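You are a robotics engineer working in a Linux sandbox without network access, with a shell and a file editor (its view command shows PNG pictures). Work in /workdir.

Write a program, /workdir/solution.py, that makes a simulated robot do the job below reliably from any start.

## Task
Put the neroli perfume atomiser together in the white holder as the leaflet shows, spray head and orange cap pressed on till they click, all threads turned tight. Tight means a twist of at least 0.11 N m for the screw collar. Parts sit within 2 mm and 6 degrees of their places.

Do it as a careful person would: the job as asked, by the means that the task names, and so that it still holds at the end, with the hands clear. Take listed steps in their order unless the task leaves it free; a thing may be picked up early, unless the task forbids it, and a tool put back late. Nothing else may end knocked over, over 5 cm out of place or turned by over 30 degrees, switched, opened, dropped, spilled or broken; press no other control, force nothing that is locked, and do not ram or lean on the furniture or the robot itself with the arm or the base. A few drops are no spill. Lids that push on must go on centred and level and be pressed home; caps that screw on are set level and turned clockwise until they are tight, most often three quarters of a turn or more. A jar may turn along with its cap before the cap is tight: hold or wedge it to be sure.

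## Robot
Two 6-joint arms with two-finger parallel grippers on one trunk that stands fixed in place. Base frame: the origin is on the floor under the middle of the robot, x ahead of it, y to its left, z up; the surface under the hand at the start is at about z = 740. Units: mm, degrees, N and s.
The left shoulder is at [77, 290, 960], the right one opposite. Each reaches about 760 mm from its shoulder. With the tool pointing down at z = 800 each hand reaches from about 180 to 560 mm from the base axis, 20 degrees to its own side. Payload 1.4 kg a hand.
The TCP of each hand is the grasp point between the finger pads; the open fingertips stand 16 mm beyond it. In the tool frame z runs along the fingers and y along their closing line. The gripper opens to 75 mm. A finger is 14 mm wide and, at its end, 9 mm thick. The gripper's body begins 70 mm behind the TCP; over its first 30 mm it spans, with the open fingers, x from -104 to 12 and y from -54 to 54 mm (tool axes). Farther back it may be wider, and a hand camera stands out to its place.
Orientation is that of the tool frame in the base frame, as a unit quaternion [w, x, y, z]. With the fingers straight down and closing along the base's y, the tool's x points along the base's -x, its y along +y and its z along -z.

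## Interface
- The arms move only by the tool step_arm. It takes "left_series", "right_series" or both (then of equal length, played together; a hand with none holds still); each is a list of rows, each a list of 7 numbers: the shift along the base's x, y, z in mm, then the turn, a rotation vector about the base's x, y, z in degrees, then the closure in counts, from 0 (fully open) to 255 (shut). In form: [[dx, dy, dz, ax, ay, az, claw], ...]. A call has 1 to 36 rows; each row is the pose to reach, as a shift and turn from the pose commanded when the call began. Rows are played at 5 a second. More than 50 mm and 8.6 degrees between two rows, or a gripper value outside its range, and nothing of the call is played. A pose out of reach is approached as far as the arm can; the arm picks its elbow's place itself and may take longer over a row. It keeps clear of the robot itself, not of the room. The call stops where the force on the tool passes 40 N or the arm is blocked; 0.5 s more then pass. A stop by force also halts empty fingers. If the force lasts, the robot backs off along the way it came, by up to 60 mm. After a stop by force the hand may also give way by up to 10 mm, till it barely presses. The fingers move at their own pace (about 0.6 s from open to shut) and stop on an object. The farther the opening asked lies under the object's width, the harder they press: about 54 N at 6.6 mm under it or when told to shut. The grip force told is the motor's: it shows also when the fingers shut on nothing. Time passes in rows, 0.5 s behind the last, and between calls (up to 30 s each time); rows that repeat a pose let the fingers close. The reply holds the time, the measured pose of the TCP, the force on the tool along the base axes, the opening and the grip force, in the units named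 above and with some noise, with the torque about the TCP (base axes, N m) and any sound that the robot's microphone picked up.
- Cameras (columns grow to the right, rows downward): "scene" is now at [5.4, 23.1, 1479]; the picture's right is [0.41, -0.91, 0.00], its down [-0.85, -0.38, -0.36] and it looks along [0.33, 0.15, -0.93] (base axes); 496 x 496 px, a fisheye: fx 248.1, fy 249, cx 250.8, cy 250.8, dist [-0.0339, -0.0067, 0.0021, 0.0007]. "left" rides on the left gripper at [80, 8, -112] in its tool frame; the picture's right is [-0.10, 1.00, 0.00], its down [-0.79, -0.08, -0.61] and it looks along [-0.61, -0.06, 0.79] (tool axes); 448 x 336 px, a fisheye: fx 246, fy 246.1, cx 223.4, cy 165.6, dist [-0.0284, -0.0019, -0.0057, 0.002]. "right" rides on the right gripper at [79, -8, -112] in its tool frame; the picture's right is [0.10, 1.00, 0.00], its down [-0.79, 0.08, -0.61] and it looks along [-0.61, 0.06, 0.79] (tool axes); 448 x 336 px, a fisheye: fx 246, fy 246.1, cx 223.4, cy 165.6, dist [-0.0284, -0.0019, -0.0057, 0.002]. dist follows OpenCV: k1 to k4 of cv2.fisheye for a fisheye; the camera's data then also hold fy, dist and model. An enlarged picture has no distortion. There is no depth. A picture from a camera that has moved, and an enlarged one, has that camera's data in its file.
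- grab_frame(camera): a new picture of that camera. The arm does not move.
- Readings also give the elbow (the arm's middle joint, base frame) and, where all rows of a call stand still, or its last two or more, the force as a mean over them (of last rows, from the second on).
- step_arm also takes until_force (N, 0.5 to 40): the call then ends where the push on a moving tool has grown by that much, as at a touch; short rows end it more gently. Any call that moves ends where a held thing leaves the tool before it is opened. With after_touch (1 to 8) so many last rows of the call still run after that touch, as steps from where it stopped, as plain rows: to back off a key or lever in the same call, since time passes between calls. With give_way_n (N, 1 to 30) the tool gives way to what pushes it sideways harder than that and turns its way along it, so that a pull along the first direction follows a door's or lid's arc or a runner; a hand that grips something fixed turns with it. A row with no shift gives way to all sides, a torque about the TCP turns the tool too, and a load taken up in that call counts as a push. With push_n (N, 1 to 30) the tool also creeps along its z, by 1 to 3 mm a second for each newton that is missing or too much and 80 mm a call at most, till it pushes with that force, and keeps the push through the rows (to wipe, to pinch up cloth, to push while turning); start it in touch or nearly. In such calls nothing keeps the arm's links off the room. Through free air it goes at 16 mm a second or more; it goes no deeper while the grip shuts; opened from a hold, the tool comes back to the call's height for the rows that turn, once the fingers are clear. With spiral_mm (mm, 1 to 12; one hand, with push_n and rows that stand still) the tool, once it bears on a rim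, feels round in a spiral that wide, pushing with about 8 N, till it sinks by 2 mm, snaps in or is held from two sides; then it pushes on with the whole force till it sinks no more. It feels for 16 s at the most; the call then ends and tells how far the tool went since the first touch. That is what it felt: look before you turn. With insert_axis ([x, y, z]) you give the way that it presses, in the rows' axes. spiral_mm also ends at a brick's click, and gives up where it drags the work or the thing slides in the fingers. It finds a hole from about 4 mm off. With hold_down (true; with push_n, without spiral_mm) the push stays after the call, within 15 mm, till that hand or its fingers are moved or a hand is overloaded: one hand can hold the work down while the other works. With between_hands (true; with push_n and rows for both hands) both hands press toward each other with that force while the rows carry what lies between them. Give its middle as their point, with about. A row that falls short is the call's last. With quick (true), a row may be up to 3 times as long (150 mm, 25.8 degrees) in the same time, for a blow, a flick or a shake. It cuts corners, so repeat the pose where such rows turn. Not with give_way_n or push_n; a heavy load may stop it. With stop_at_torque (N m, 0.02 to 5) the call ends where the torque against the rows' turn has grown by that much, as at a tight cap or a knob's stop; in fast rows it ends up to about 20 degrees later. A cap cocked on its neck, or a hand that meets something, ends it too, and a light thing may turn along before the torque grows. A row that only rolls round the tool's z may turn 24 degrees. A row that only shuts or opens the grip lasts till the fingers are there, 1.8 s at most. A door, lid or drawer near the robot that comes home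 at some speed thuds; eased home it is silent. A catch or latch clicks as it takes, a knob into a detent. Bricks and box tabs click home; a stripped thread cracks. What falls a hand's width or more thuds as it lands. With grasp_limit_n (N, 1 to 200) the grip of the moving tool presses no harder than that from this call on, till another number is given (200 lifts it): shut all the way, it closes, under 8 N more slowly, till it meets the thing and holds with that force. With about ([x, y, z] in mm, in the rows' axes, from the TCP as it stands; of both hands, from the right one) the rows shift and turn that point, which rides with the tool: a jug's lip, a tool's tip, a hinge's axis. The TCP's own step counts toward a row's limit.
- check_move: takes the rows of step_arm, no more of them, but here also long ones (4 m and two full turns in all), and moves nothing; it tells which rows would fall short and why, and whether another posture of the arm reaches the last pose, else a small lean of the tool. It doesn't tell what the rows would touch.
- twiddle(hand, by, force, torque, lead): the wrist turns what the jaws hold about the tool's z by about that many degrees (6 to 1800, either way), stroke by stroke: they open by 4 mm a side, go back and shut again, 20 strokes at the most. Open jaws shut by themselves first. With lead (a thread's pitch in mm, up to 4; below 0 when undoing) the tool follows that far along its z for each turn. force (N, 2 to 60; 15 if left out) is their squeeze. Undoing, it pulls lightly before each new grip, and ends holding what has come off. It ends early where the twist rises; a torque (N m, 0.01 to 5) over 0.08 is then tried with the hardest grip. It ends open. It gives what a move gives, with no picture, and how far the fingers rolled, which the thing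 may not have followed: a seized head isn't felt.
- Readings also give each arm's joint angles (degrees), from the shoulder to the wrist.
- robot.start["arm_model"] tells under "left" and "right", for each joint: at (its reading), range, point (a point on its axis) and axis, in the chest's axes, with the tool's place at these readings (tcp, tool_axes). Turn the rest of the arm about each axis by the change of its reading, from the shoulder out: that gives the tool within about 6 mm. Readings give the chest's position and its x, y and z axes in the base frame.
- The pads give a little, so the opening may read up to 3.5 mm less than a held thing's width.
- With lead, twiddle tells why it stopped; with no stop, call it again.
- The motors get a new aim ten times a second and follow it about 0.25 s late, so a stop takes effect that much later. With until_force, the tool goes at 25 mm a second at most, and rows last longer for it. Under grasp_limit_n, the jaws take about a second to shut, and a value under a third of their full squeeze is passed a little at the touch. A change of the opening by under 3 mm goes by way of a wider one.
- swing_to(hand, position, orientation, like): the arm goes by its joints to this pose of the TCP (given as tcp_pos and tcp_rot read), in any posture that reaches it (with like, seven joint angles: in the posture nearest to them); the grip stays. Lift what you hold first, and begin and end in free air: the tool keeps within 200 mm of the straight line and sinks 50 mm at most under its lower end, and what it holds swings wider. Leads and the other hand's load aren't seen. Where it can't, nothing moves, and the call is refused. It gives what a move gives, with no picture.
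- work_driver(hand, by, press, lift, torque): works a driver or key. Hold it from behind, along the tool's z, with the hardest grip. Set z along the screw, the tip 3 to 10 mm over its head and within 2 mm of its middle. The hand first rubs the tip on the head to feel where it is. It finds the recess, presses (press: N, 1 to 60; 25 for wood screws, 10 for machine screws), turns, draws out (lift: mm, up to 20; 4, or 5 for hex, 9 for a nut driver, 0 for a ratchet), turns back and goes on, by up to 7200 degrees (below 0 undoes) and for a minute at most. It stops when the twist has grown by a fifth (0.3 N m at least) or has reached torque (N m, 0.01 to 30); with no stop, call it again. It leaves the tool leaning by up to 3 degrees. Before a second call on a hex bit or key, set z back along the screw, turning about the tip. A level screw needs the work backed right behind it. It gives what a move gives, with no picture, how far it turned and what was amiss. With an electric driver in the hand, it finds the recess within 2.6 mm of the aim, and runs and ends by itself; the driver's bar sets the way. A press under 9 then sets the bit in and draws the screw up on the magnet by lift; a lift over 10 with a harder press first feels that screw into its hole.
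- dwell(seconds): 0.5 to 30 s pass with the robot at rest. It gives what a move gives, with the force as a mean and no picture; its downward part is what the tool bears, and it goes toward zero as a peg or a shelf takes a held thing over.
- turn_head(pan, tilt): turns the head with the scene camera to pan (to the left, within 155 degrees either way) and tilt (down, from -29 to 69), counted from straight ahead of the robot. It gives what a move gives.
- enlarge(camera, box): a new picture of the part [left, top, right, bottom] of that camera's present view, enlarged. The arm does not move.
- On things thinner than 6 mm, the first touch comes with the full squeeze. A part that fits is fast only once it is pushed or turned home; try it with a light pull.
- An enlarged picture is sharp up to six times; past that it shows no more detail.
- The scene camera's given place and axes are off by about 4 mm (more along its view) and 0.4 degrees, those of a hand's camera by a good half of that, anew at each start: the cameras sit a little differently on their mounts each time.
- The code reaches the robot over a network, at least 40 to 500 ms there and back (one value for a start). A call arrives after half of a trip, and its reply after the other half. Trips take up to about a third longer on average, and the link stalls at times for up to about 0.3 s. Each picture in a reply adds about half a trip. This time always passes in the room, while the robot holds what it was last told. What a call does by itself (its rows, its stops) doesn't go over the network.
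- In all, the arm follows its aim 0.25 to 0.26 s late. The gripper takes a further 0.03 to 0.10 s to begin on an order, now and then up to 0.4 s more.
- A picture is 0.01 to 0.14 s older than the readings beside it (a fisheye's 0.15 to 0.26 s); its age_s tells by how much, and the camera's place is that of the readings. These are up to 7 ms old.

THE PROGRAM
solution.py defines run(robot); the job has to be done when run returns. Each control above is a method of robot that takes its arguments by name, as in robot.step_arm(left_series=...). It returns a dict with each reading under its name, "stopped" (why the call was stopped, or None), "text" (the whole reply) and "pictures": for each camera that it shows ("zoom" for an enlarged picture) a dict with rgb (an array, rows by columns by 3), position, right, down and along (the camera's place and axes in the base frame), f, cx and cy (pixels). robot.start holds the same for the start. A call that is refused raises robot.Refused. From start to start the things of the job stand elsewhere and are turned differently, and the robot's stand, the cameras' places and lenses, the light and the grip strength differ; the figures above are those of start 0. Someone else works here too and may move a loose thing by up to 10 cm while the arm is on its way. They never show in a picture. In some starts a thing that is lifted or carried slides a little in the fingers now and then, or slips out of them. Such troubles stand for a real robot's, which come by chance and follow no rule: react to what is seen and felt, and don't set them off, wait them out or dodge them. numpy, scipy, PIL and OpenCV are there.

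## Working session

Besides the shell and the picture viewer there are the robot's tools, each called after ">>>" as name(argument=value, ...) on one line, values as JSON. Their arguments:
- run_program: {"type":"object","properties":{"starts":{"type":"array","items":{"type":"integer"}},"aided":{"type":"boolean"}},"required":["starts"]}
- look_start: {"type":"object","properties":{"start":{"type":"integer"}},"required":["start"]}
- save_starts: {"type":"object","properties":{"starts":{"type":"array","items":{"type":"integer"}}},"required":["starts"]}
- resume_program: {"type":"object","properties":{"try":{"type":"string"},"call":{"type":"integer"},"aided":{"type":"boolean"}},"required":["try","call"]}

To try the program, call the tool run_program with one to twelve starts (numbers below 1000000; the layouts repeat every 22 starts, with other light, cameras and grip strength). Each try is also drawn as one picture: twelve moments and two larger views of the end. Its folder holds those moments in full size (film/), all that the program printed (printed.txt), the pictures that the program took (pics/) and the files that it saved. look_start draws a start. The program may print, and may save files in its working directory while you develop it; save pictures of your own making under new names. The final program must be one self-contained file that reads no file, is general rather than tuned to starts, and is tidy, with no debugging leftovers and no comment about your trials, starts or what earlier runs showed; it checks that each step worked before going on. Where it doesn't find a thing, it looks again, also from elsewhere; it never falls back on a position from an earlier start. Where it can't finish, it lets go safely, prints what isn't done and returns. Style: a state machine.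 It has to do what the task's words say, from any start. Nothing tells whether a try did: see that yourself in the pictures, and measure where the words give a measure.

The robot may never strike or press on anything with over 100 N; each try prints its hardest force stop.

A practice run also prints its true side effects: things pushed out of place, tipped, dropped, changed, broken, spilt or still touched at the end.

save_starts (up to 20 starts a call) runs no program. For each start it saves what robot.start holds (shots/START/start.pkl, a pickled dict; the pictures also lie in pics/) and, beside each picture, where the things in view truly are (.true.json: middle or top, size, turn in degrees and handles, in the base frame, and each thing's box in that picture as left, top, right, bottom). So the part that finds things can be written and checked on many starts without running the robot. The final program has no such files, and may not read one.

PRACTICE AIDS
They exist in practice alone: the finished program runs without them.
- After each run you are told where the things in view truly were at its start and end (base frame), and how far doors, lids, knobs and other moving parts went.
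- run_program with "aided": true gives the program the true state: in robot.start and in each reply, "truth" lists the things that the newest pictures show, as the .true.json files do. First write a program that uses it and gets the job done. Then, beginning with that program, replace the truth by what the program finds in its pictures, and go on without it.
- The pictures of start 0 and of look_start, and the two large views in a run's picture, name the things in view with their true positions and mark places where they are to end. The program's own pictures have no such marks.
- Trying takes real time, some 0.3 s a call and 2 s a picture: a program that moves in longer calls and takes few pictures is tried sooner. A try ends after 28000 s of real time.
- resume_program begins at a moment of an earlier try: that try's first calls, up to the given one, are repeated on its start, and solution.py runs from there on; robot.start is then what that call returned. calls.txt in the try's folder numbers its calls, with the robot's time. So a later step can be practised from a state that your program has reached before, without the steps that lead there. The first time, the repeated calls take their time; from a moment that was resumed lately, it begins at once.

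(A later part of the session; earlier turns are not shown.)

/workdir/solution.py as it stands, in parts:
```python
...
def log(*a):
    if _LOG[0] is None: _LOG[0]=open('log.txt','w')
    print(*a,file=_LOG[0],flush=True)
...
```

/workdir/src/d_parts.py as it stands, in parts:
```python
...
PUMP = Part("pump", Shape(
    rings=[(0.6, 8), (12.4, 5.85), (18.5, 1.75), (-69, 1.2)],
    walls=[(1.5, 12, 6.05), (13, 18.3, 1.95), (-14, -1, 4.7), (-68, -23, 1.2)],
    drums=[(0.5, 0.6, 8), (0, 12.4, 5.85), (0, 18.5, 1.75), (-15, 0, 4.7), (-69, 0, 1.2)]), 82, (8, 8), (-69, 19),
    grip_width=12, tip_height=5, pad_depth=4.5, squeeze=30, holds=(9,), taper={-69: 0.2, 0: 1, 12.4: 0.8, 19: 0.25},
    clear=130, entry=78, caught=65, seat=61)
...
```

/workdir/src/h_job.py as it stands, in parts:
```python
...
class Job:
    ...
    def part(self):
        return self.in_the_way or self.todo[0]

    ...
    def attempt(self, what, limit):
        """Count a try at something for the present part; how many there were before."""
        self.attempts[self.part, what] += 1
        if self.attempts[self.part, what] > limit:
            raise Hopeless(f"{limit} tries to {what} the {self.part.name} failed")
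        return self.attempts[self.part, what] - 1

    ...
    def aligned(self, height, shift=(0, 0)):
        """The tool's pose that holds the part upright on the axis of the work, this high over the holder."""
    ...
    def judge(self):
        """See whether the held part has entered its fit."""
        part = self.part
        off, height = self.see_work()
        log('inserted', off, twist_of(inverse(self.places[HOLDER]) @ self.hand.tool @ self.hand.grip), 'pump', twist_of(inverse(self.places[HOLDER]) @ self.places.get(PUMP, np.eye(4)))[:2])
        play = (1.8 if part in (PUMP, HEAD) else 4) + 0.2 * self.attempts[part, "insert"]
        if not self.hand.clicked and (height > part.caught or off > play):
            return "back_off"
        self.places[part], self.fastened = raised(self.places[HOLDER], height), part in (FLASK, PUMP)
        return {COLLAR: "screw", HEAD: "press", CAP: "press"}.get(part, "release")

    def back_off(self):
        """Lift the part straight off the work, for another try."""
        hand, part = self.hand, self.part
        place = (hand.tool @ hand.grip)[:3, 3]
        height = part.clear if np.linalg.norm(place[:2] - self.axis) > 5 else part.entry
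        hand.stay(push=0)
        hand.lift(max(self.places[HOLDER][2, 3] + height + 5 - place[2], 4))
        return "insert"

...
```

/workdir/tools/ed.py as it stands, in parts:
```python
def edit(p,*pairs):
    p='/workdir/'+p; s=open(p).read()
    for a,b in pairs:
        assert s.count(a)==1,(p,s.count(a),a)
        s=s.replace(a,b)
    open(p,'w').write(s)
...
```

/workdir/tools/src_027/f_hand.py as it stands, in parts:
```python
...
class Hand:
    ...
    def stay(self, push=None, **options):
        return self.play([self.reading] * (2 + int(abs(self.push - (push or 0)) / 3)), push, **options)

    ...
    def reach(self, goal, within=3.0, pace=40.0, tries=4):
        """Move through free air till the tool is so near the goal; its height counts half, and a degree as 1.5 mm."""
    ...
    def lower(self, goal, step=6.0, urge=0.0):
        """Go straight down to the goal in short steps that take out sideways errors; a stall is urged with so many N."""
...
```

```bash
cd /workdir; sed -n 290,338p src/h_job.py; echo ......; sed -n 628,640p src/h_job.py; cat src/i_run.py; echo ....; cat exp/dev.py exp/r1.py; grep -n "log(" src/*.py | grep -v h_job
```

```text
        for hand in self.hands:
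            hand.reach(parked(hand.side), within=25)
        holder = self.lookout.find_holder()
        if holder is None:
            self.attempt("find the holder for", 2)
            return "start"
        self.places[HOLDER] = holder
        for hand in self.hands:
            hand.reach(parked(hand.side, heading(holder[:3, 3])), within=25)
        return "survey"

    def survey(self):
        """With the arms out of the way, find all parts that are still to be fitted."""
        self.in_the_way = None
        self.attempt("find", 16)
        self.park()
        self.lookout.face(self.places[HOLDER][:3, 3])
        missing = [part for part in [STAND] + self.todo if not self.find_again(part)]
        overview = self.lookout.overview()
        for part in missing:
            self.find_among(part, self.lookout, overview)
        if STAND in self.places and self.stand_home is None:
            self.stand_home = self.places[STAND][:3, 3].copy()
        self.backdrop = overview.without(self.places, self.hands)
        self.others, self.spots = self.backdrop.heights(), overview.bare_spots()
        return "plan" if self.part in self.places else "search"

    def search(self):
        """Look for the part from other places with a hand's camera, and where the parked arm hid the table."""
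        part, holder = self.part, self.places[HOLDER][:3, 3]
        count = self.attempt("search for", 16)
        if count % 8 == 7:
            self.misses.clear()
        if count % 4 == 2 and self.attempts[part, "reach"]:
            return "inspect"
        self.fallen.setdefault(part, holder)
        target = (self.fallen[part], holder, holder + turn(Z * 60 * count) @ (130, 0, 0))[min(count % 4, 2)]
        self.take_up(self.nearest_hand(target))
        self.travel(self.planner().search_pose(self.hand, target, (50, -50)[(count + count // 4) % 2]), within=15)
        for camera in (self.hand, self.lookout):
            overview = camera.overview()
            if part is PUMP and STAND not in self.places:
                self.find_among(STAND, camera, overview)
            if self.find_among(part, camera, overview):
                self.unmap(part)
                return "plan"
        return "search"

    def inspect(self):
......
        if self.todo:
            print("Not done: still to be fitted are the " + ", the ".join(part.name for part in self.todo) + ".")
        else:
            print("Done: the atomiser is put together.")


def run(robot):
    job, state = Job(robot), "start"
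    while state:
        try:
            state = getattr(job, state)()
        except Exception as trouble:
            print(f"{state}: {trouble}")
            state = "give_up" if job.retreats or isinstance(trouble, Hopeless) or not job.todo else "regain"
....


# ======================= dev overlay (never in the final program)
import pickle, io, time, traceback, os, resource
np.set_printoptions(precision=1,suppress=True,linewidth=200)
_LOG=[None]; T0=time.time()
def log(*a):
    if _LOG[0] is None: _LOG[0]=open('log.txt','w')
    print(*a,file=_LOG[0],flush=True)
class Rec:
    def __init__(s,robot,n=0):
        s.r=robot; s.start=robot.start; s.Refused=robot.Refused; s.n=n; s.f=open('rec.pkl','wb'); s.tag=None; s.truth={}
        s.put('start',{},robot.start)
    def put(s,name,kw,r):
        d={k:v for k,v in r.items() if k!='pictures'}
        d['pictures']={c:{k:v for k,v in p.items() if k!='rgb'} for c,p in r.get('pictures',{}).items()}
        for t in r.get('truth',[]) or []: s.truth[t['name']]=t
        pickle.dump(dict(n=s.n,name=name,kw=kw,r=d,tag=s.tag),s.f); s.f.flush()
        if name in('step_arm','twiddle','dwell'):
            for h in('left','right'):
                if h+'_series' in kw or kw.get('hand')==h:
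                    rows=kw.get(h+'_series',[[]]); o={k:v for k,v in kw.items() if 'series' not in k}
                    extra=[l for l in r['text'].split('\n') if not l.startswith(('left_','right_','chest','clock','head pan')) and 'joints allow' not in l and 'stops so far' not in l]
                    log(f"  {s.n} {h[0]} {len(rows)}x{np.array(rows[-1])} {o or ''} -> {np.array(r[h+'_tcp_pos'])} F{np.array(r[h+'_contact_force'])} T{r[h+'_torque']} w{r[h+'_width']} g{r[h+'_grip_force']}",*extra)
    def __getattr__(s,name):
        def f(**kw):
            s.n+=1
            r=getattr(s.r,name)(**kw); s.put(name,kw,r); return r
        return f
REC=[None]
def overlay(P,shape,frame,blockers,text,name):
    im=(255*(P.rgb/255.)**0.7).astype(np.uint8); sc=1.5
    im=cv2.resize(im,None,fx=sc,fy=sc,interpolation=cv2.INTER_CUBIC)
    for u,v in visible_edges(P,shape,frame,blockers,spacing=5)[1]: cv2.circle(im,(int(((u+.5)*sc-.5)*16),int(((v+.5)*sc-.5)*16)),14,(0,255,0),-1,cv2.LINE_AA,4)
    if P.width==448: im=im[::-1,::-1].copy()
    cv2.putText(im,text,(3,20),0,.7,(255,255,0),2,cv2.LINE_AA)
    k=0
    while os.path.exists(f'ov_{REC[0].n:03d}_{k}.jpg'): k+=1
    cv2.imwrite(f'ov_{REC[0].n:03d}_{k}.jpg',im[:,:,::-1])
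_best_fit=best_fit
def best_fit(picture,thing,frame,spread,window,blockers,*a,**k):
    fit=_best_fit(picture,thing,frame,spread,window,blockers,*a,**k)
    d=twist_of(inverse(frame)@fit.frame)
    log(f'  {REC[0].n} fit {thing.name} s={fit.support:.2f} n={fit.count} d={d} sig={np.sqrt(np.diag(spread))} f={picture.focal[0]:.0f} dist={np.linalg.norm(frame[:3,3]):.0f}')
    overlay(picture,thing.shape,fit.frame,blockers,f'{REC[0].n} {thing.name} {fit.support:.2f}',thing.name)
    with open('fits.pkl','ab') as f: _Pk(f).dump(dict(n=REC[0].n,thing=thing.name,frame=frame,fit=fit.frame,support=fit.support,spread=spread,window=window,tag=REC[0].tag,
        pic=dict(rgb=picture.rgb.astype(np.uint8),position=picture.pose[:3,3],right=picture.pose[:3,0],down=picture.pose[:3,1],along=picture.pose[:3,2],f=picture.focal[0],cx=picture.centre[0],cy=picture.centre[1]),blockers=blockers))
    return fit
def _names():
    d={}
    for k,v in globals().items():
        if k.startswith('_'): continue
        if isinstance(v,Thing): d[id(v)]=k; d[id(v.shape)]=k+'.shape'
        elif isinstance(v,type) and v.__module__==Thing.__module__: d[id(v)]=k
    for s in(-1,1): d[id(FINGER_SOLIDS[s])]=f'FINGER_SOLIDS[{s}]'
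    d[id(REC[0])]='REC[0]'
    return d
class _Pk(pickle.Pickler):
    def __init__(s,f): super().__init__(f); s.names=_names()
    def persistent_id(s,o): return s.names.get(id(o))
class _Un(pickle.Unpickler):
    def persistent_load(s,p): return eval(p,globals())
def checkpoint(job,state):
    import gzip
    log(f'== {REC[0].n} {state} {job.part.name if job.todo else 0} t={time.time()-T0:.0f} rss={resource.getrusage(0).ru_maxrss//1024} cpu={time.process_time():.0f}'); REC[0].tag=state
    if state=='plan':
        b,job.backdrop=job.backdrop,None
        with gzip.open(f'ck_{REC[0].n:03d}_{state}.pk','wb',1) as f: _Pk(f).dump(job)
        job.backdrop=b
def restore(path):
    import gzip
    return _Un(gzip.open(path,'rb')).load()
NAMES={FLASK:'neroli flask',PUMP:'spray pump',COLLAR:'screw collar',HEAD:'spray head',CAP:'perfume overcap',STAND:'pump holder'}
_locate=locate
_locate_part=locate_part
def _desc(thing,place): return None if place is None else (carry(place,thing.middle),round(facing(place)),round(tilt_of(place)))
_likeliest=likeliest
def likeliest(part,places,views,known):
    place=_likeliest(part,places,views,known); log(f'  {REC[0].n} likeliest of {len(places)} in {len(views)} views',_desc(part,place)); return place
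def locate_part(picture,thing,middle,known,*a,**k):
    found=_locate_part(picture,thing,middle,known,*a,**k); place,worth=found[0][:2] if found else (None,0)
    t=REC[0].truth.get(NAMES.get(thing))
    log(f'  {REC[0].n} locate {thing.name} at {middle[:2]} ->',_desc(thing,place),f'{worth:.2f}',t and (t['centre'],t['yaw'],t['tilt']))
    with open('locs.pkl','ab') as f: _Pk(f).dump(dict(n=REC[0].n,thing=thing,middle=middle,known=known,place=place,worth=worth,truth=t,args=a,
        pic=dict(rgb=picture.rgb.astype(np.uint8),position=picture.pose[:3,3],right=picture.pose[:3,0],down=picture.pose[:3,1],along=picture.pose[:3,2],f=picture.focal[0],cx=picture.centre[0],cy=picture.centre[1])))
    return found
def run(robot):
    REC[0]=robot=Rec(robot)
    job=Job(robot); state='start'; JOB[0]=job
    while state:
        checkpoint(job,state)
        try: state=getattr(job,state)()
        except Exception as e:
            log('TROUBLE',e); print(robot.n,state,str(e)[:70])
            if not isinstance(e,(Trouble,Hopeless)): log(traceback.format_exc()); print('EXC')
            state = "give_up" if job.retreats or isinstance(e, Hopeless) or not job.todo else "regain"
JOB=[None]
src/e_survey.py:35:    logs = np.log(picture.smooth + 4)
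```

```bash
cd /workdir; cat src/f_hand.py
```

```text
# ---------------------------------------------------------------- a hand: where it truly is, its moves, its camera

class Trouble(Exception):
    """A step did not come out as it should."""


class Hopeless(Exception):
    """The job can't be finished."""


def claw_for(width):
    return float(np.clip(255 * (1 - width / 75), 0, 255))


def way_between(side, start, end, shares):
    """Poses on a way that sweeps round the arm's base and keeps the wrist's roll inside its range."""
    base = arm_base(side)
    parts = []
    for tool in (start, end):
        bearing = heading(tool[:3, 3] - base)
        yaw = wrap(heading(tool[:3, 1]) - 90 - bearing)
        parts.append((np.r_[turn(-Z * bearing) @ (tool[:3, 3] - base), bearing, yaw], turn(-Z * (bearing + yaw)) @ tool[:3, :3]))
    (first, first_rest), (last, last_rest) = parts
    rest = turn_vector(last_rest @ first_rest.T)
    poses = []
    for share in shares:
        *place, bearing, yaw = first + share * (last - first)
        poses.append(pose(base + turn(Z * bearing) @ place, turn(Z * (bearing + yaw)) @ turn(share * rest) @ first_rest))
    return poses


def gap_between(a, b):
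    """Distance (mm) and angle (degrees) between two poses."""
    return np.linalg.norm(a[:3, 3] - b[:3, 3]), np.linalg.norm(turn_vector(a[:3, :3] @ b[:3, :3].T))


class Hand:
    """One arm. A Kalman filter, fed by its camera, tracks how far the tool lies from its readings."""

    # Joint offsets, shift and turn of the arm's base, shift and turn of the tool, and errors that come and go.
    SIGMAS = np.r_[[1.3] * 3, [2.2] * 3, 9, 9, 3, 0.4, 0.4, 0.8, [1.5] * 3, [0.4] * 3, [1.2] * 3, [0.3] * 3]
    # What is added to the last of these when a picture shows that the tool has jumped in its play.
    SLACK = variances(*[0] * 18, 2.5, 2.5, 2.5, 0.4, 0.4, 0.4)
    # By how many degrees each joint trails its command.
    FRICTION = np.array([0.17, 0.32, 0.24, 0.2, 0.1, 0.12])
    # The torque (N m) that a joint gives for each degree it trails.
    STIFFNESS = np.radians([80, 80, 80, 10, 10, 10])

    def __init__(self, robot, side):
        self.robot, self.side = robot, side
        self.errors, self.spread = np.zeros(24), variances(*self.SIGMAS)
        self.reading = self.held = self.grip = self.held_width = None
        self.clicked = False
        self.note(robot.start)
        self.command, self.claw, self.push = self.reading, 0.0, 0.0
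        self.sag, self.drag = np.zeros(6), np.zeros(6)
        self.lens = Picture(robot.start["pictures"][side])
        self.given_mount = self.mount = inverse(self.reading) @ self.lens.pose
        self.anchored = self.saw_holder = False
        self.shunned = []

    @property
    def holding(self):
        return self.held is not None and self.grip_force > 2 and abs(self.width - self.held_width) < 2.5

    def note(self, reply):
        w, x, y, z = reply[self.side + "_tcp_rot"]
        self.moved_to(pose(reply[self.side + "_tcp_pos"], Rotation.from_quat([x, y, z, w]).as_matrix()))
        self.width, self.grip_force = reply[self.side + "_width"], reply[self.side + "_grip_force"]
        self.force = np.array(reply[self.side + "_contact_force"], float)
        self.torque = np.array(reply[self.side + "_torque"], float)
        self.clicked |= any(sound in reply.get("text", "") for sound in ("heard: snap", "heard: click"))
        return reply

    def moved_to(self, reading):
        if self.reading is not None:
            distance, angle = gap_between(reading, self.reading)
            keep = np.r_[np.ones(18), np.full(6, np.exp(-(distance + 3 * angle) / 120))]
            self.errors = keep * self.errors
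            self.spread = self.spread * np.outer(keep, keep) + np.diag((1 - keep ** 2) * self.SIGMAS ** 2)
        self.reading = reading

    def effects(self, reading):
        """The shift and turn of the tool, in the base's axes, that each error causes."""
        lever = adjoint(pose(reading[:3, 3] - arm_base(self.side)))
        return np.c_[joint_effects(self.side, reading), lever, np.kron(np.eye(2), reading[:3, :3]), np.eye(6)]

    @property
    def tool(self):
        error = self.effects(self.reading) @ self.errors
        return pose(self.reading[:3, 3] + error[:3], turn(error[3:]) @ self.reading[:3, :3])

    def reading_at(self, tool):
        reading = tool
        for _ in range(3):
            error = self.effects(reading) @ self.errors
            reading = pose(tool[:3, 3] - error[:3], turn(-error[3:]) @ tool[:3, :3])
        return reading

    def step(self, rows, **options):
        return self.note(self.robot.step_arm(**{self.side + "_series": np.array(rows).tolist()}, **options))

    def play(self, readings, push=None, **options):
        """Go through these poses, given as the readings would tell them.

        Each joint's command leads by its sag, its friction and what makes the tool push down by so many newtons.
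        Without a push the hand is in free air, and its sag is learnt from where it comes to rest.
        """
        start, last, commands = self.command, self.reading, []
        pushes = np.interp(np.arange(len(readings)), [-1, min(3, len(readings) - 1)], [self.push, push or 0])
        for goal, self.push in zip(readings, pushes):
            joints = joint_effects(self.side, goal)
            share = np.clip(joint_turns(joints, last, goal) / 0.2, -1, 1)
            self.drag, last = self.drag + np.abs(share) * (np.sign(share) * self.FRICTION - self.drag), goal
            load = -self.push * np.degrees(joints[2]) / 1000 / self.STIFFNESS
            self.command = with_joints_turned(self.side, goal, self.sag + self.drag + load)
            commands.append(self.command)
        distance, angle = gap_between(start, commands[0])
        commands[:0] = way_between(self.side, start, commands[0], np.linspace(0, 1, int(max(distance / 40, angle / 7)) + 2)[1:-1])
        try:
            reply = self.step([[*(command[:3, 3] - start[:3, 3]), *turn_vector(command[:3, :3] @ start[:3, :3].T), self.claw]
                               for command in commands], **options)
        except self.robot.Refused as refusal:
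            self.command = start
            raise Trouble(f"a move was refused: {refusal}") from refusal
        pressing = push is None and self.force[2] > 4 and (self.reading - last)[2, 3] > 2
        halted = reply["stopped"] or "out of reach" in reply["text"]
        astray = push is None and not halted and gap_between(self.reading, last)[0] > 30
        if "commanded pose is now the measured one" in reply["text"]:
            self.command, self.push, self.drag = self.reading, 0.0, np.zeros(6)
        elif halted or (astray and not pressing):
            self.command, self.push, self.drag = with_joints_turned(self.side, self.reading, self.sag), 0.0, np.zeros(6)
        elif push is None and not pressing:
            lag = self.drag + joint_turns(joints, self.reading, last)
            self.drag = np.clip(lag, -self.FRICTION, self.FRICTION)
            sag = self.sag + 0.7 * (lag - self.drag)
            self.sag = np.clip(sag, -2, 2)
            self.command = with_joints_turned(self.side, self.command, self.sag - sag)
        if pressing or astray:
            raise Trouble(f"the {self.side} hand met something on its way")
        if self.held and not self.holding:
            raise Trouble(f"the {self.held.name} slipped in the fingers")
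        return reply

    def follow(self, tools, **options):
        return self.play([self.reading_at(tool) for tool in tools], **options)

    def stay(self, push=None, **options):
        return self.play([self.reading] * (2 + int(abs(self.push - (push or 0)) / 3)), push, **options)

    def move(self, goal, pace=40.0, **options):
        """Move smoothly to a true pose, by at most pace mm a row."""
        end = self.reading_at(goal)
        probe = way_between(self.side, self.reading, end, np.linspace(0, 1, 7))
        steps = np.array([gap_between(a, b) for a, b in zip(probe, probe[1:])]).max(axis=0) * 6
        count = int(1.5 * max(steps[0] / pace, steps[1] / 7.0)) + 1
        shares = np.arange(1, count + 1) / count
        readings = way_between(self.side, self.reading, end, shares ** 2 * (3 - 2 * shares))
        reply = self.play(readings[:24], **options)
        return reply if reply["stopped"] or count <= 24 else self.move(goal, pace, **options)

    def reach(self, goal, within=3.0, pace=40.0, tries=4):
        """Move through free air till the tool is so near the goal; its height counts half, and a degree as 1.5 mm."""
        for _ in range(tries):
            miss = np.linalg.norm((goal[:3, 3] - self.tool[:3, 3]) * (1, 1, 0.5))
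            if max(miss, 1.5 * gap_between(goal, self.tool)[1]) < within:
                return
            reply = self.move(goal, pace)
            if reply["stopped"]:
                raise Trouble(f"the {self.side} hand was stopped on its way")

    def lower(self, goal, step=6.0, urge=0.0):
        """Go straight down to the goal in short steps that take out sideways errors; a stall is urged with so many N."""
        stalls = 0
        for _ in range(int((self.tool[2, 3] - goal[2, 3]) / step) + 9):
            above = self.tool[2, 3] - goal[2, 3]
            if above < 1.2:
                break
            reply = self.move(raised(goal, max(0, above - step)), pace=6, push=urge * stalls, until_force=12)
            stalls = stalls + 1 if above - (self.tool[2, 3] - goal[2, 3]) < 0.25 * min(step, above) else 0
            if reply["stopped"] or stalls > 1:
                break

    def lift(self, height):
        """Go straight up, slowly at first."""
        start = self.tool
        for _ in range(int(height / 20) + 5):
            done = self.tool[2, 3] - start[2, 3]
            if done > height - 2:
                break
            self.move(way_up(self.side, start, min(height, done + (10 if done < 5 else 24)))[1], pace=8)

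    def open(self, width):
        self.held = None
        if self.push:
            self.stay(push=0)
        self.claw = claw_for(width)
        self.step([[0] * 6 + [self.claw]] * 3)

    def shut(self, squeeze):
        self.claw = claw_for(0)
        for _ in range(4):
            self.step([[0] * 6 + [self.claw]] * 3, grasp_limit_n=squeeze)
            if self.grip_force > 0.5 * squeeze:
                break

    def picture(self, points, margin):
        """An enlarged picture around these points of the camera's frame, or None if they are out of view."""
        pixels = self.lens.project(points)
        size = np.array([self.lens.width, self.lens.height])
        spare = margin * self.lens.focal[0] / np.linalg.norm(points, axis=1).min()
        low, high = np.maximum(pixels.min(axis=0) - spare, 0), np.minimum(pixels.max(axis=0) + spare, size)
        if (high - low).min() < 12:
            return None
        half = np.clip((high - low).max() / 2, 40, size.min() / 2)
        middle = np.clip((low + high) / 2, half, size - half)
        box = [int(value) for value in (*(middle - half), *(middle + half))]
        picture = Picture(self.robot.enlarge(camera=self.side, box=box)["pictures"]["zoom"])
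        self.moved_to(picture.pose @ inverse(self.given_mount))
        return picture

    def close_up(self, point, radius):
        """An enlarged picture round a point of the base frame, with the camera's true pose."""
        picture = self.picture(carry(inverse(self.tool @ self.mount), [point]), radius)
        if picture is not None:
            picture.pose = self.tool @ self.mount
        return picture

    def overview(self):
        pictures = [self.picture(np.array([(side, -0.7, 1), (0, 0.3, 1)]), 0) for side in (-1, 1)]
        for picture in pictures:
            picture.pose = self.tool @ self.mount
        return Survey(pictures)

    def calibrate(self):
        """Find the camera's true place on the hand from the outline of the open fingers."""
        outline, given = finger_outline(self.width), inverse(self.given_mount)
        picture = self.picture(carry(given, np.array(outline.lines).reshape(-1, 3)), 3)
        frames = [given @ pose(depth * unit(self.given_mount[:3, 3])) for depth in (-6, -3, 0, 3, 6)]
        spread = adjoint(given) @ variances(2.5, 2.5, 2.5, 0.3, 0.3, 0.3) @ adjoint(given).T
        fits = [fit_shape([picture], outline, frame, near(given, spread), reaches=(5, 3, 2, 2))
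                for frame in search_shape(picture, outline, frames, 8, count=2)]
        best = max(fits, key=lambda fit: fit.support)
        if best.support > 0.5:
            self.mount = inverse(best.frame)

    def blockers(self, places, thing):
        """All that may hide the thing from the camera."""
        from_tool = inverse(self.mount)
        from_base = inverse(self.tool @ self.mount)
        found = [(FINGER_SOLIDS[sign], from_tool @ pose(Y * sign * self.width / 2), 1.0) for sign in (-1, 1)]
        found.append((PALM, from_tool, 0.0))
        found += [(other.shape, from_base @ place, 0.8) for other, place in places.items() if other not in (thing, self.held)]
        if self.held not in (None, thing):
            found.append((self.held.shape, from_tool @ self.grip, 1.0))
        return found

    def learn(self, slope, before, change, information):
        """Update the filter from a fit that moved a thing by change, whose covariance was before."""
        gain = self.spread @ slope.T @ np.linalg.inv(before)
        after = np.linalg.inv(np.linalg.inv(before) + information)
        self.errors = self.errors + gain @ change
        self.spread = self.spread - gain @ (before - after) @ gain.T

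    def look_at(self, thing, places, doubt, picture=None, least=0.45, enough=0):
        """Fit a thing that stands near its known place, with that covariance; its place, or None if it isn't seen.

        If not enough points of its edges can be in view, the known place stands.
        """
        def expected():
            slope = -adjoint(pose(-self.tool[:3, 3]) @ places[thing]) @ self.effects(self.reading)
            before = slope @ self.spread @ slope.T + doubt
            return inverse(self.tool @ self.mount) @ places[thing], slope, before
        frame, slope, before = expected()
        window = float(np.clip(3 * np.sqrt(np.linalg.eigvalsh(before[:3, :3]).max()), 4, 55))
        picture = picture or self.picture(carry(frame, thing.corners()), window)
        if picture is None:
            return None
        frame, slope, before = expected()
        blockers = self.blockers(places, thing)
        if len(visible_edges(picture, thing.shape, frame, blockers)[0]) < enough:
            return places[thing]
        fit = best_fit(picture, thing, frame, before, window, blockers)
        if fit.support < 0.62:
            wider = before + slope @ self.SLACK @ slope.T
            other = best_fit(picture, thing, frame, wider, window + 4, blockers)
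            if other.support > fit.support + 0.15:
                fit, before, self.spread = other, wider, self.spread + self.SLACK
        if fit.support < least:
            return None
        self.learn(slope, before, twist_of(inverse(frame) @ fit.frame), fit.information)
        return self.tool @ self.mount @ fit.frame

    def look_at_held(self, places, picture=None):
        """Measure how the held thing sits in the fingers, where it may have slid; whether it is there, or else hidden."""
        frame = inverse(self.mount) @ self.grip
        spread = adjoint(self.grip) @ variances(2.5, 0.8, 3, 1.2, 4, 1.2) @ adjoint(self.grip).T
        fits = []
        for scale in (1, 3):
            picture = picture or self.picture(carry(frame, self.held.corners()), 6 * scale)
            fits.append(best_fit(picture, self.held, frame, spread * scale ** 2, 7 * scale, self.blockers(places, self.held)))
            best, picture = max(fits, key=lambda fit: fit.support), None
            if best.count < 12:
                return True
            if best.support > 0.55:
                break
        if best.support > 0.45:
            self.grip = self.mount @ best.frame
        return best.support > 0.45


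def best_fit(picture, thing, frame, spread, window, blockers):
    """Search for the thing around a pose with this covariance and fit it there; more widely if that goes badly."""
    prior, fits = near(frame, spread), []
    usual = 0.9 * len(visible_edges(picture, thing.shape, frame, blockers)[0]) + 1
    shows = np.array([1, 1, bool(thing.period)])
    sizes, axes = np.linalg.eigh(spread[3:, 3:] * np.outer(shows, shows))
    for sigmas, count, reaches in ((2.5, 3, (6, 4, 3, 2, 2)), (4.5, 6, (12, 8, 5, 3, 2, 2))):
        steps = int(min(sigmas * np.sqrt(sizes[-1]), 90) / 3)
        frames = [frame @ about(thing.middle, turn(3 * step * axes[:, -1])) for step in range(-steps, steps + 1)]
        starts = [frame] + search_shape(picture, thing.shape, frames, window, blockers, count=count, blur=2.5)
        fits += [fit_shape([picture], thing.shape, start, prior, blockers, reaches) for start in starts]
        best = max(fits, key=lambda fit: fit.support * min(1, fit.count / usual) ** 0.5 - 0.005 * np.square(prior(fit.frame)).sum())
        if best.support > 0.62:
            break
    return best
```

```bash
cd /workdir; cat > tools/final.sh <<'E'
#!/bin/bash
cd /workdir; cat src/[a-i]_*.py | grep -v '^ *log(' > solution.py; python3 -m py_compile solution.py; grep -n 'log(\|truth' solution.py | grep -v np.log; wc -l solution.py
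E
chmod +x tools/final.sh; ls runs | tail -12; tools/py tools/nar.py 029_start163 | grep -n -i "pump\|hover\|inserted" | head -60; cat src/d_parts.py
```

```text
028_start150
028_start151
029_start155
029_start156
029_start157
029_start158
029_start159
029_start160
029_start161
029_start163
029_start171
029_start173
3:approach@30 grasp@37 carry@53 insert@58 judge@68 | inserted 1.5 [-0.20 -1.5 -19.4 -0.50 0 0.10] pump [152.8 29.2]
7:approach@90 grasp@97 carry@108 insert@113 judge@133 | inserted 2.2 [1.6 -1.6 58.9 0.90 1 -9.4] pump [153.9 30.8]
8:back_off@135 insert@138 judge@153 | inserted 3.4 [2.9 -1.9 61 -0.40 -0.60 -9.2] pump [153.9 30.8]
9:back_off@155 insert@158 judge@175 | inserted 3.5 [2.3 -2.6 59.5 -0.40 -0.70 -9.2] pump [153.9 30.8]
10:back_off@177 insert@180 judge@198 | inserted 4.1 [3.4 -2.3 61.3 -1 -1.4 -9.5] pump [153.9 30.8]
11:back_off@200 insert@203 judge@218 | inserted 3.1 [2 -2.4 59.1 -0.70 -0.90 -9.3] pump [153.9 30.8]
12:back_off@220 insert@223 judge@234 | inserted 4.2 [3.1 -2.9 59.4 -0.60 -1 -9.3] pump [153.9 30.8]
13:back_off@236 insert@239 judge@254 | inserted 1.7 [1.6 -0.60 60.7 -1 -1.5 -9.5] pump [153.9 30.8]
14:release@256 verify@260 | placed pump 62
17:approach@274 grasp@280 carry@289 insert@294 judge@306 | inserted 0.43 [-0.10 -0.20 57.1 0.10 0.40 -33.4] pump [0.30 -0]
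21:approach@387 grasp@393 carry@400 insert@405 judge@414 | inserted 1 [-0.40 -0.10 79.6 -0.40 -0.20 -81.3] pump [-0.30 0.90]
32:grasp@464 carry@474 insert@479 judge@493 | inserted 2.2 [1.6 -1.5 66.7 -1 -3.7 -69] pump [-0.30 0.90]
33:back_off@495 insert@497 judge@511 | inserted 0.53 [-0.30 0.40 54.4 0.20 0.70 -69.2] pump [-0.30 0.90]
# ---------------------------------------------------------------- the things, measured in mm

def hull_planes(points):
    return np.unique(ConvexHull(points).equations.round(6), axis=0)


def label_lines(half_width, y, low, high):
    x = np.copysign(half_width, y)
    corners = [(x, y, low), (-x, y, low), (-x, y, high), (x, y, high)]
    return [(corners[k], corners[(k + 1) % 4]) for k in range(4)]


class Thing:
    """A thing's shape, its origin's height over the table, and its half size and span of heights from there.

    A thing that tapers has that share of its size at each of some heights.
    """

    def __init__(self, name, shape, foot, half_size, span, period=None, taper=None):
        self.name, self.shape, self.foot = name, shape, foot
        self.half_size, self.span, self.period = half_size, span, period
        self.taper = taper or dict.fromkeys(span, 1)
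        self.middle = Z * np.average(list(self.taper), weights=np.square(list(self.taper.values())))

    def corners(self):
        x, y = self.half_size
        if self.period:
            outline = [(x, y), (-x, y), (-x, -y), (x, -y)]
        else:
            outline = [(x * np.cos(a), x * np.sin(a)) for a in np.radians(np.arange(0, 360, 30))]
        return np.array([(share * u, share * v, z) for z, share in self.taper.items() for u, v in outline])

    def levels(self, place):
        """The heights of its lowest and its highest point."""
        heights = carry(place, self.corners())[:, 2]
        return heights.min(), heights.max()

    def resting(self, rotation, spot, level=TABLE_Z):
        """Its pose, turned like this, with its middle over the spot and its lowest point on that level."""
        place = pose(np.r_[spot[:2], 0] - rotation @ self.middle, rotation)
        return raised(place, level - self.levels(place)[0])


class Part(Thing):
    """A thing that the hands take.

    The fingertips grip it tip_height over its origin, with its axis pad_depth behind them; when it has fallen over,
    they grip it at one of the holds along its axis. It falls over when tilted by more than tipping. The other heights
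    are those of its origin over the holder: where it clears the work, where it enters a close fit, under which it has
    entered that, and where it sits.
    """

    def __init__(self, *thing, grip_width, tip_height, pad_depth, squeeze, holds=(), tipping=0, taper=None,
                 clear=0, entry=0, caught=0, seat=0):
        super().__init__(*thing, taper=taper)
        self.grip_width, self.tip_height, self.pad_depth = grip_width, tip_height, pad_depth
        self.squeeze, self.holds, self.tipping = squeeze, holds, tipping
        self.clear, self.entry, self.caught, self.seat = clear, entry, caught, seat


HOLDER = Thing("white holder", Shape(
    lines=rectangle(42, 34.1, 0) + rectangle(24.5, 17.4, 0) + posts(42, 34.1, -27.4, 0) + rectangle(42, 34.1, -27.4),
    boxes=[((-42, -34.1, -27.4), (42, 34.1, 0)), ((-64, -11, -27.4), (64, 11, -23.4))]), 27.4, (42, 34), (-27.4, 0), 180)
STAND = Part("pump stand", Shape(
    lines=rectangle(32, 16, 82) + rectangle(32, 16, 73) + rectangle(32, 32, 5.5) + rectangle(32, 32, 0)
    + posts(32, 14, 5.5, 73) + posts(26.3, 14, 5.5, 73),
    boxes=[((-32, -16, 73), (32, 16, 82)), ((-32, -14, 0), (-26.3, 14, 82)), ((26.3, -14, 0), (32, 14, 82)),
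           ((-32, -32, 0), (32, 32, 5.5))]),
    0, (32, 16), (0, 82), 180, grip_width=32, tip_height=70, pad_depth=7, squeeze=25)
FLASK = Part("flask", Shape(
    borders=label_lines(15.3, -15.1, 29.6, 52.5) + label_lines(15.3, 15.1, 29.6, 52.5),
    rounded=[((-22.1, -15, -1.1), (22.1, 15, 66), 3.7)], rings=[(80.9, 8.5), (80.9, 6.7)], walls=[(67, 80, 8.65)],
    boxes=[((-20.8, -13.7, 0.3), (20.8, 13.7, 64.7)), ((-18, -15, 4), (18, 15, 61))], drums=[(64, 80.9, 8.45)]),
    0, (22, 15), (0, 81), 180,
    grip_width=44, tip_height=33, pad_depth=14, squeeze=35, holds=(42, 56, 24), tipping=22,
    clear=0, entry=0, caught=-15, seat=-20)
PUMP = Part("pump", Shape(
    rings=[(0.6, 8), (12.4, 5.85), (18.5, 1.75), (-69, 1.2)],
    walls=[(1.5, 12, 6.05), (13, 18.3, 1.95), (-14, -1, 4.7), (-68, -23, 1.2)],
    drums=[(0.5, 0.6, 8), (0, 12.4, 5.85), (0, 18.5, 1.75), (-15, 0, 4.7), (-69, 0, 1.2)]), 82, (8, 8), (-69, 19),
    grip_width=12, tip_height=5, pad_depth=4.5, squeeze=30, holds=(9,), taper={-69: 0.2, 0: 1, 12.4: 0.8, 19: 0.25},
    clear=130, entry=78, caught=65, seat=61)
COLLAR = Part("collar", Shape(
    rings=[(0, 9.6), (0, 14.2), (1.5, 14.2), (15.4, 11.6), (15.4, 6.6)], walls=[(2, 15.4, 11.6)],
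    drums=[(0, 1.5, 14.2), (0, 15.4, 11.6)]), 0, (14, 14), (0, 15.4),
    grip_width=23, tip_height=6.5, pad_depth=4.5, squeeze=28, holds=(10,), tipping=62, taper={0: 1, 15.4: 0.85},
    clear=80, entry=66, caught=61, seat=51)
HEAD = Part("spray head", Shape(
    rings=[(0, 3.6), (0, 7.1), (13.6, 6.85)], walls=[(0, 13, 7.1)], drums=[(0, 13.6, 6.85), (0, 13, 7.1)]), 0, (7, 7), (0, 14),
    grip_width=14, tip_height=4, pad_depth=5, squeeze=40, holds=(9,), tipping=44,
    clear=80, entry=80, caught=81, seat=75)
CAP = Part("orange cap", Shape(
    rings=[(0, 11.8), (0, 13.05), (0, 14.95), (42.4, 14.6)], walls=[(0, 41.5, 14.95)], drums=[(0, 42.4, 14.6), (0, 41.5, 14.95)]),
    0, (15, 15), (0, 42.6),
    grip_width=30, tip_height=18, pad_depth=12, squeeze=40, holds=(25,), tipping=34,
    clear=90, entry=67.3, caught=61, seat=53.3)
PARTS = [FLASK, PUMP, COLLAR, HEAD, CAP]
# The tilt of the parts whose axis is not level when they lie on the table.
LYING_TILT = {PUMP: 85, COLLAR: 101}

# A finger in the tool frame, by levels: z, its far edge's x, its thickness. Its near edge runs straight.
FINGER_LEVELS = [(16.0, -7.7, 3.2), (-11.4, -32.4, 8.0), (-33.1, -52.0, 17.1), (-62.0, -100.0, 28.0)]
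FINGER_NEAR_X, FINGER_TIP_Z = 5.7, 16.0
# How far a finger's far edge may touch things, by levels: z and x.
FINGER_REACH = [(-60.0, -104.0), (-45.0, -90.0), (-17.0, -60.0), (3.5, -34.0), (16.0, -7.7)]


def finger_solid(sign):
    corners = [[(x, sign * y, z) for x in (far, FINGER_NEAR_X) for y in (0.4, thick)] for z, far, thick in FINGER_LEVELS]
    return Shape(hulls=[hull_planes(a + b) for a, b in zip(corners, corners[1:])])


FINGER_SOLIDS = {sign: finger_solid(sign) for sign in (-1, 1)}
PALM = Shape(boxes=[((-104, -43, -100), (12, 43, -66))])


def finger_outline(width):
    """The outline of the open fingers as the hand's camera sees it."""
    lines = []
    for sign in (-1, 1):
        def at(x, out, z):
            return x, sign * (width / 2 + out), z
        lines += [(at(5.67, 3.46, 14.48), at(5.67, 8.05, -11.43)), (at(5.67, 8.05, -11.43), at(5.67, 17.12, -33.14)),
                  (at(5.67, 1.00, 15.98), at(5.67, 2.85, 15.98)), (at(4.65, 0.48, 15.98), at(-7.74, 0.48, 15.98)),
                  (at(-9.59, 0.48, 13.93), at(-44.61, 2.51, -24.98))]
    return Shape(lines=lines)


@functools.lru_cache(maxsize=None)
def hand_points(width):
    """Points on the outside of the fingers, the palm and the camera, in the tool frame."""
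    points = []
    heights, _, thicknesses = np.array(FINGER_LEVELS[::-1]).T
    for z in np.r_[np.arange(16, 4, -2.5), np.arange(3.5, -63, -4), -72]:
        far, thick = np.interp(z, *np.array(FINGER_REACH).T), max(np.interp(z, heights, thicknesses), 8)
        for x in np.linspace(far, FINGER_NEAR_X, int((FINGER_NEAR_X - far) / 14) + 2):
            points += [(x, sign * (width / 2 + out), z) for sign in (-1, 1) for out in (0, thick)]
    points += [(x, y, z) for x in np.linspace(-104, 12, 8) for y in np.linspace(-43, 43, 7) for z in (-70, -85, -100)]
    points += [(x, 0, -118) for x in (20, 35, 50, 65)]
    points += [(x, y, z) for x, z in ((70, -120), (88, -106), (102, -124)) for y in (-20, -7, 7, 20)]
    return np.array(points, float)
```

```bash
cd /workdir; tools/py - <<'E'
from ed import *
edit('src/h_job.py',
('''        if not self.hand.clicked and (height > part.caught or off > play):
            return "back_off"
''','''        if not self.hand.clicked and (height > part.caught or off > play):
            in_neck = part is PUMP and height < part.caught and off < 5
            return "centre" if in_neck and self.attempt("centre", 26) % 3 < 2 else "back_off"
'''),
('''    def back_off(self):
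''','''    def centre(self):
        """Ease the pump, which has entered the flask, to the middle of the neck."""
        hand = self.hand
        hand.stay(push=0)
        hand.reach(self.aligned(PUMP.seat + 2.5), within=0.9, pace=10, tries=3)
        hand.lower(self.aligned(PUMP.seat - 0.5), step=3.5, urge=1.5)
        hand.stay(push=1)
        return "judge"

    def back_off(self):
'''),
('''0.2 * self.attempts[part, "insert"]
''','''0.2 * (self.attempts[part, "insert"] + self.attempts[part, "centre"])
'''))
E
tools/dev.sh exp/r1.py
```

```text
(no output)
```

>>> run_program(starts=[163,161,176,177,178,179,180,181,182,184], aided=true)

```text
start 163: the simulator could not run this start; take another

start 161: the simulator could not run this start; take another

start 176: the simulator could not run this start; take another

start 177: the simulator could not run this start; take another

start 178: the simulator could not run this start; take another

start 179: the simulator could not run this start; take another

start 180: the simulator could not run this start; take another

start 181: the simulator could not run this start; take another

start 182: the simulator could not run this start; take another

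start 184: the simulator could not run this start; take another
```

```bash
cd /workdir; df -h . /tmp | cat; free -m; ps aux --sort=-rss | head -8 | cut -c1-200; ls -la runs | tail -14; du -sh runs pics shots data 2>/dev/null; python3 -c "
import importlib.util,time
t=time.time();s=importlib.util.spec_from_file_location('s','solution.py');m=importlib.util.module_from_spec(s);s.loader.exec_module(m);print('import ok',time.time()-t)"
```

```text
Filesystem      Size  Used Avail Use% Mounted on
/dev/vda        252G   27G   55G  34% /
/dev/vda        252G   27G   55G  34% /
               total        used        free      shared  buff/cache   available
Mem:            3987         385        3557          13         303        3602
Swap:              0           0           0
USER       PID %CPU %MEM    VSZ   RSS TTY      STAT START   TIME COMMAND
root         1  0.9  0.3  69864 14416 ?        S<Ll 16:19   3:17 /process_api --firecracker-init --addr 0.0.0.0:2024 --max-ws-buffer-size 32768 --block-local-connections --log-vsock-port 5002 --contro
agent     8147  0.0  0.1   7112  4204 ?        R    22:05   0:00 ps aux --sort=-rss
agent     8149  0.0  0.0   7696  3348 ?        S    22:05   0:00 cut -c1-200
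agent     8148  0.0  0.0   7696  3288 ?        S    22:05   0:00 head -8
agent     8140  0.0  0.0   5996  3140 ?        S    22:05   0:00 bash /dev/fd/3
agent     1803  0.0  0.0   5996  3100 ?        Ss   16:27   0:00 bash /dev/fd/3
drwxr-xr-x   4 agent agent  4096 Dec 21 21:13 028_start148
drwxr-xr-x   4 agent agent  4096 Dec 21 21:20 028_start149
drwxr-xr-x   4 agent agent  4096 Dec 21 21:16 028_start150
drwxr-xr-x   4 agent agent 12288 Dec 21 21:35 028_start151
drwxr-xr-x   4 agent agent  4096 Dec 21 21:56 029_start155
drwxr-xr-x   4 agent agent  4096 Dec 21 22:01 029_start156
drwxr-xr-x   4 agent agent  4096 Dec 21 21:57 029_start157
drwxr-xr-x   4 agent agent  4096 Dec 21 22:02 029_start158
drwxr-xr-x   4 agent agent  4096 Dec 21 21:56 029_start159
drwxr-xr-x   4 agent agent  4096 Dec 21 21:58 029_start160
drwxr-xr-x   4 agent agent  4096 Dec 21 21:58 029_start161
drwxr-xr-x   4 agent agent  4096 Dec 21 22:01 029_start163
drwxr-xr-x   4 agent agent  4096 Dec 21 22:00 029_start171
drwxr-xr-x   4 agent agent  4096 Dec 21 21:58 029_start173
26G	runs
4.0K	pics
135M	shots
41M	data
import ok 0.7250661849975586
```

>>> run_program(starts=[185], aided=true)

```text
start 185: the program ran to its end; ended at 532 s after 431 calls; force stops 0; side effects: none; picture: runs/031_start185/film.png
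truly, at the start (base frame, mm): neroli flask middle [567.0, -279.0, 780.0], turned -76.0 degrees; screw collar middle [500.0, -425.0, 748.0], turned 45.0 degrees; spray head middle [332.0, -253.0, 747.0], turned -12.0 degrees; perfume overcap middle [416.0, -237.0, 761.0], turned 103.0 degrees; pump holder middle [507.0, -187.0, 781.0], turned -132.0 degrees; red lipstick refill middle [588.0, -99.0, 779.0], turned -135.0 degrees; orange lipstick refill middle [622.0, -65.0, 779.0], turned -135.0 degrees; pink lipstick refill middle [622.0, -133.0, 779.0], turned -135.0 degrees; cream header sign middle [686.0, -205.0, 795.0], turned -135.0 degrees; refill holder middle [622.0, -99.0, 754.0], turned -135.0 degrees; leaflet middle [730.0, -507.0, 873.0], turned -139.0 degrees; slotted sign holder middle [686.0, -205.0, 749.0], turned -135.0 degrees; purple lipstick refill middle [656.0, -99.0, 779.0], turned -135.0 degrees
truly, at the end (base frame, mm): neroli flask middle [420.0, -315.0, 788.0], turned -135.0 degrees; screw collar middle [420.0, -315.0, 826.0], turned 117.0 degrees; spray head middle [420.0, -315.0, 849.0], turned -37.0 degrees; perfume overcap middle [420.0, -315.0, 842.0], turned 7.0 degrees; supply carton middle [198.0, -813.0, 785.0], turned -131.0 degrees
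171 approach the collar isn't where it was seen
Done: the atomiser is put together.
```

```bash
cd /workdir; tools/final.sh
```

```text
2247 solution.py
```

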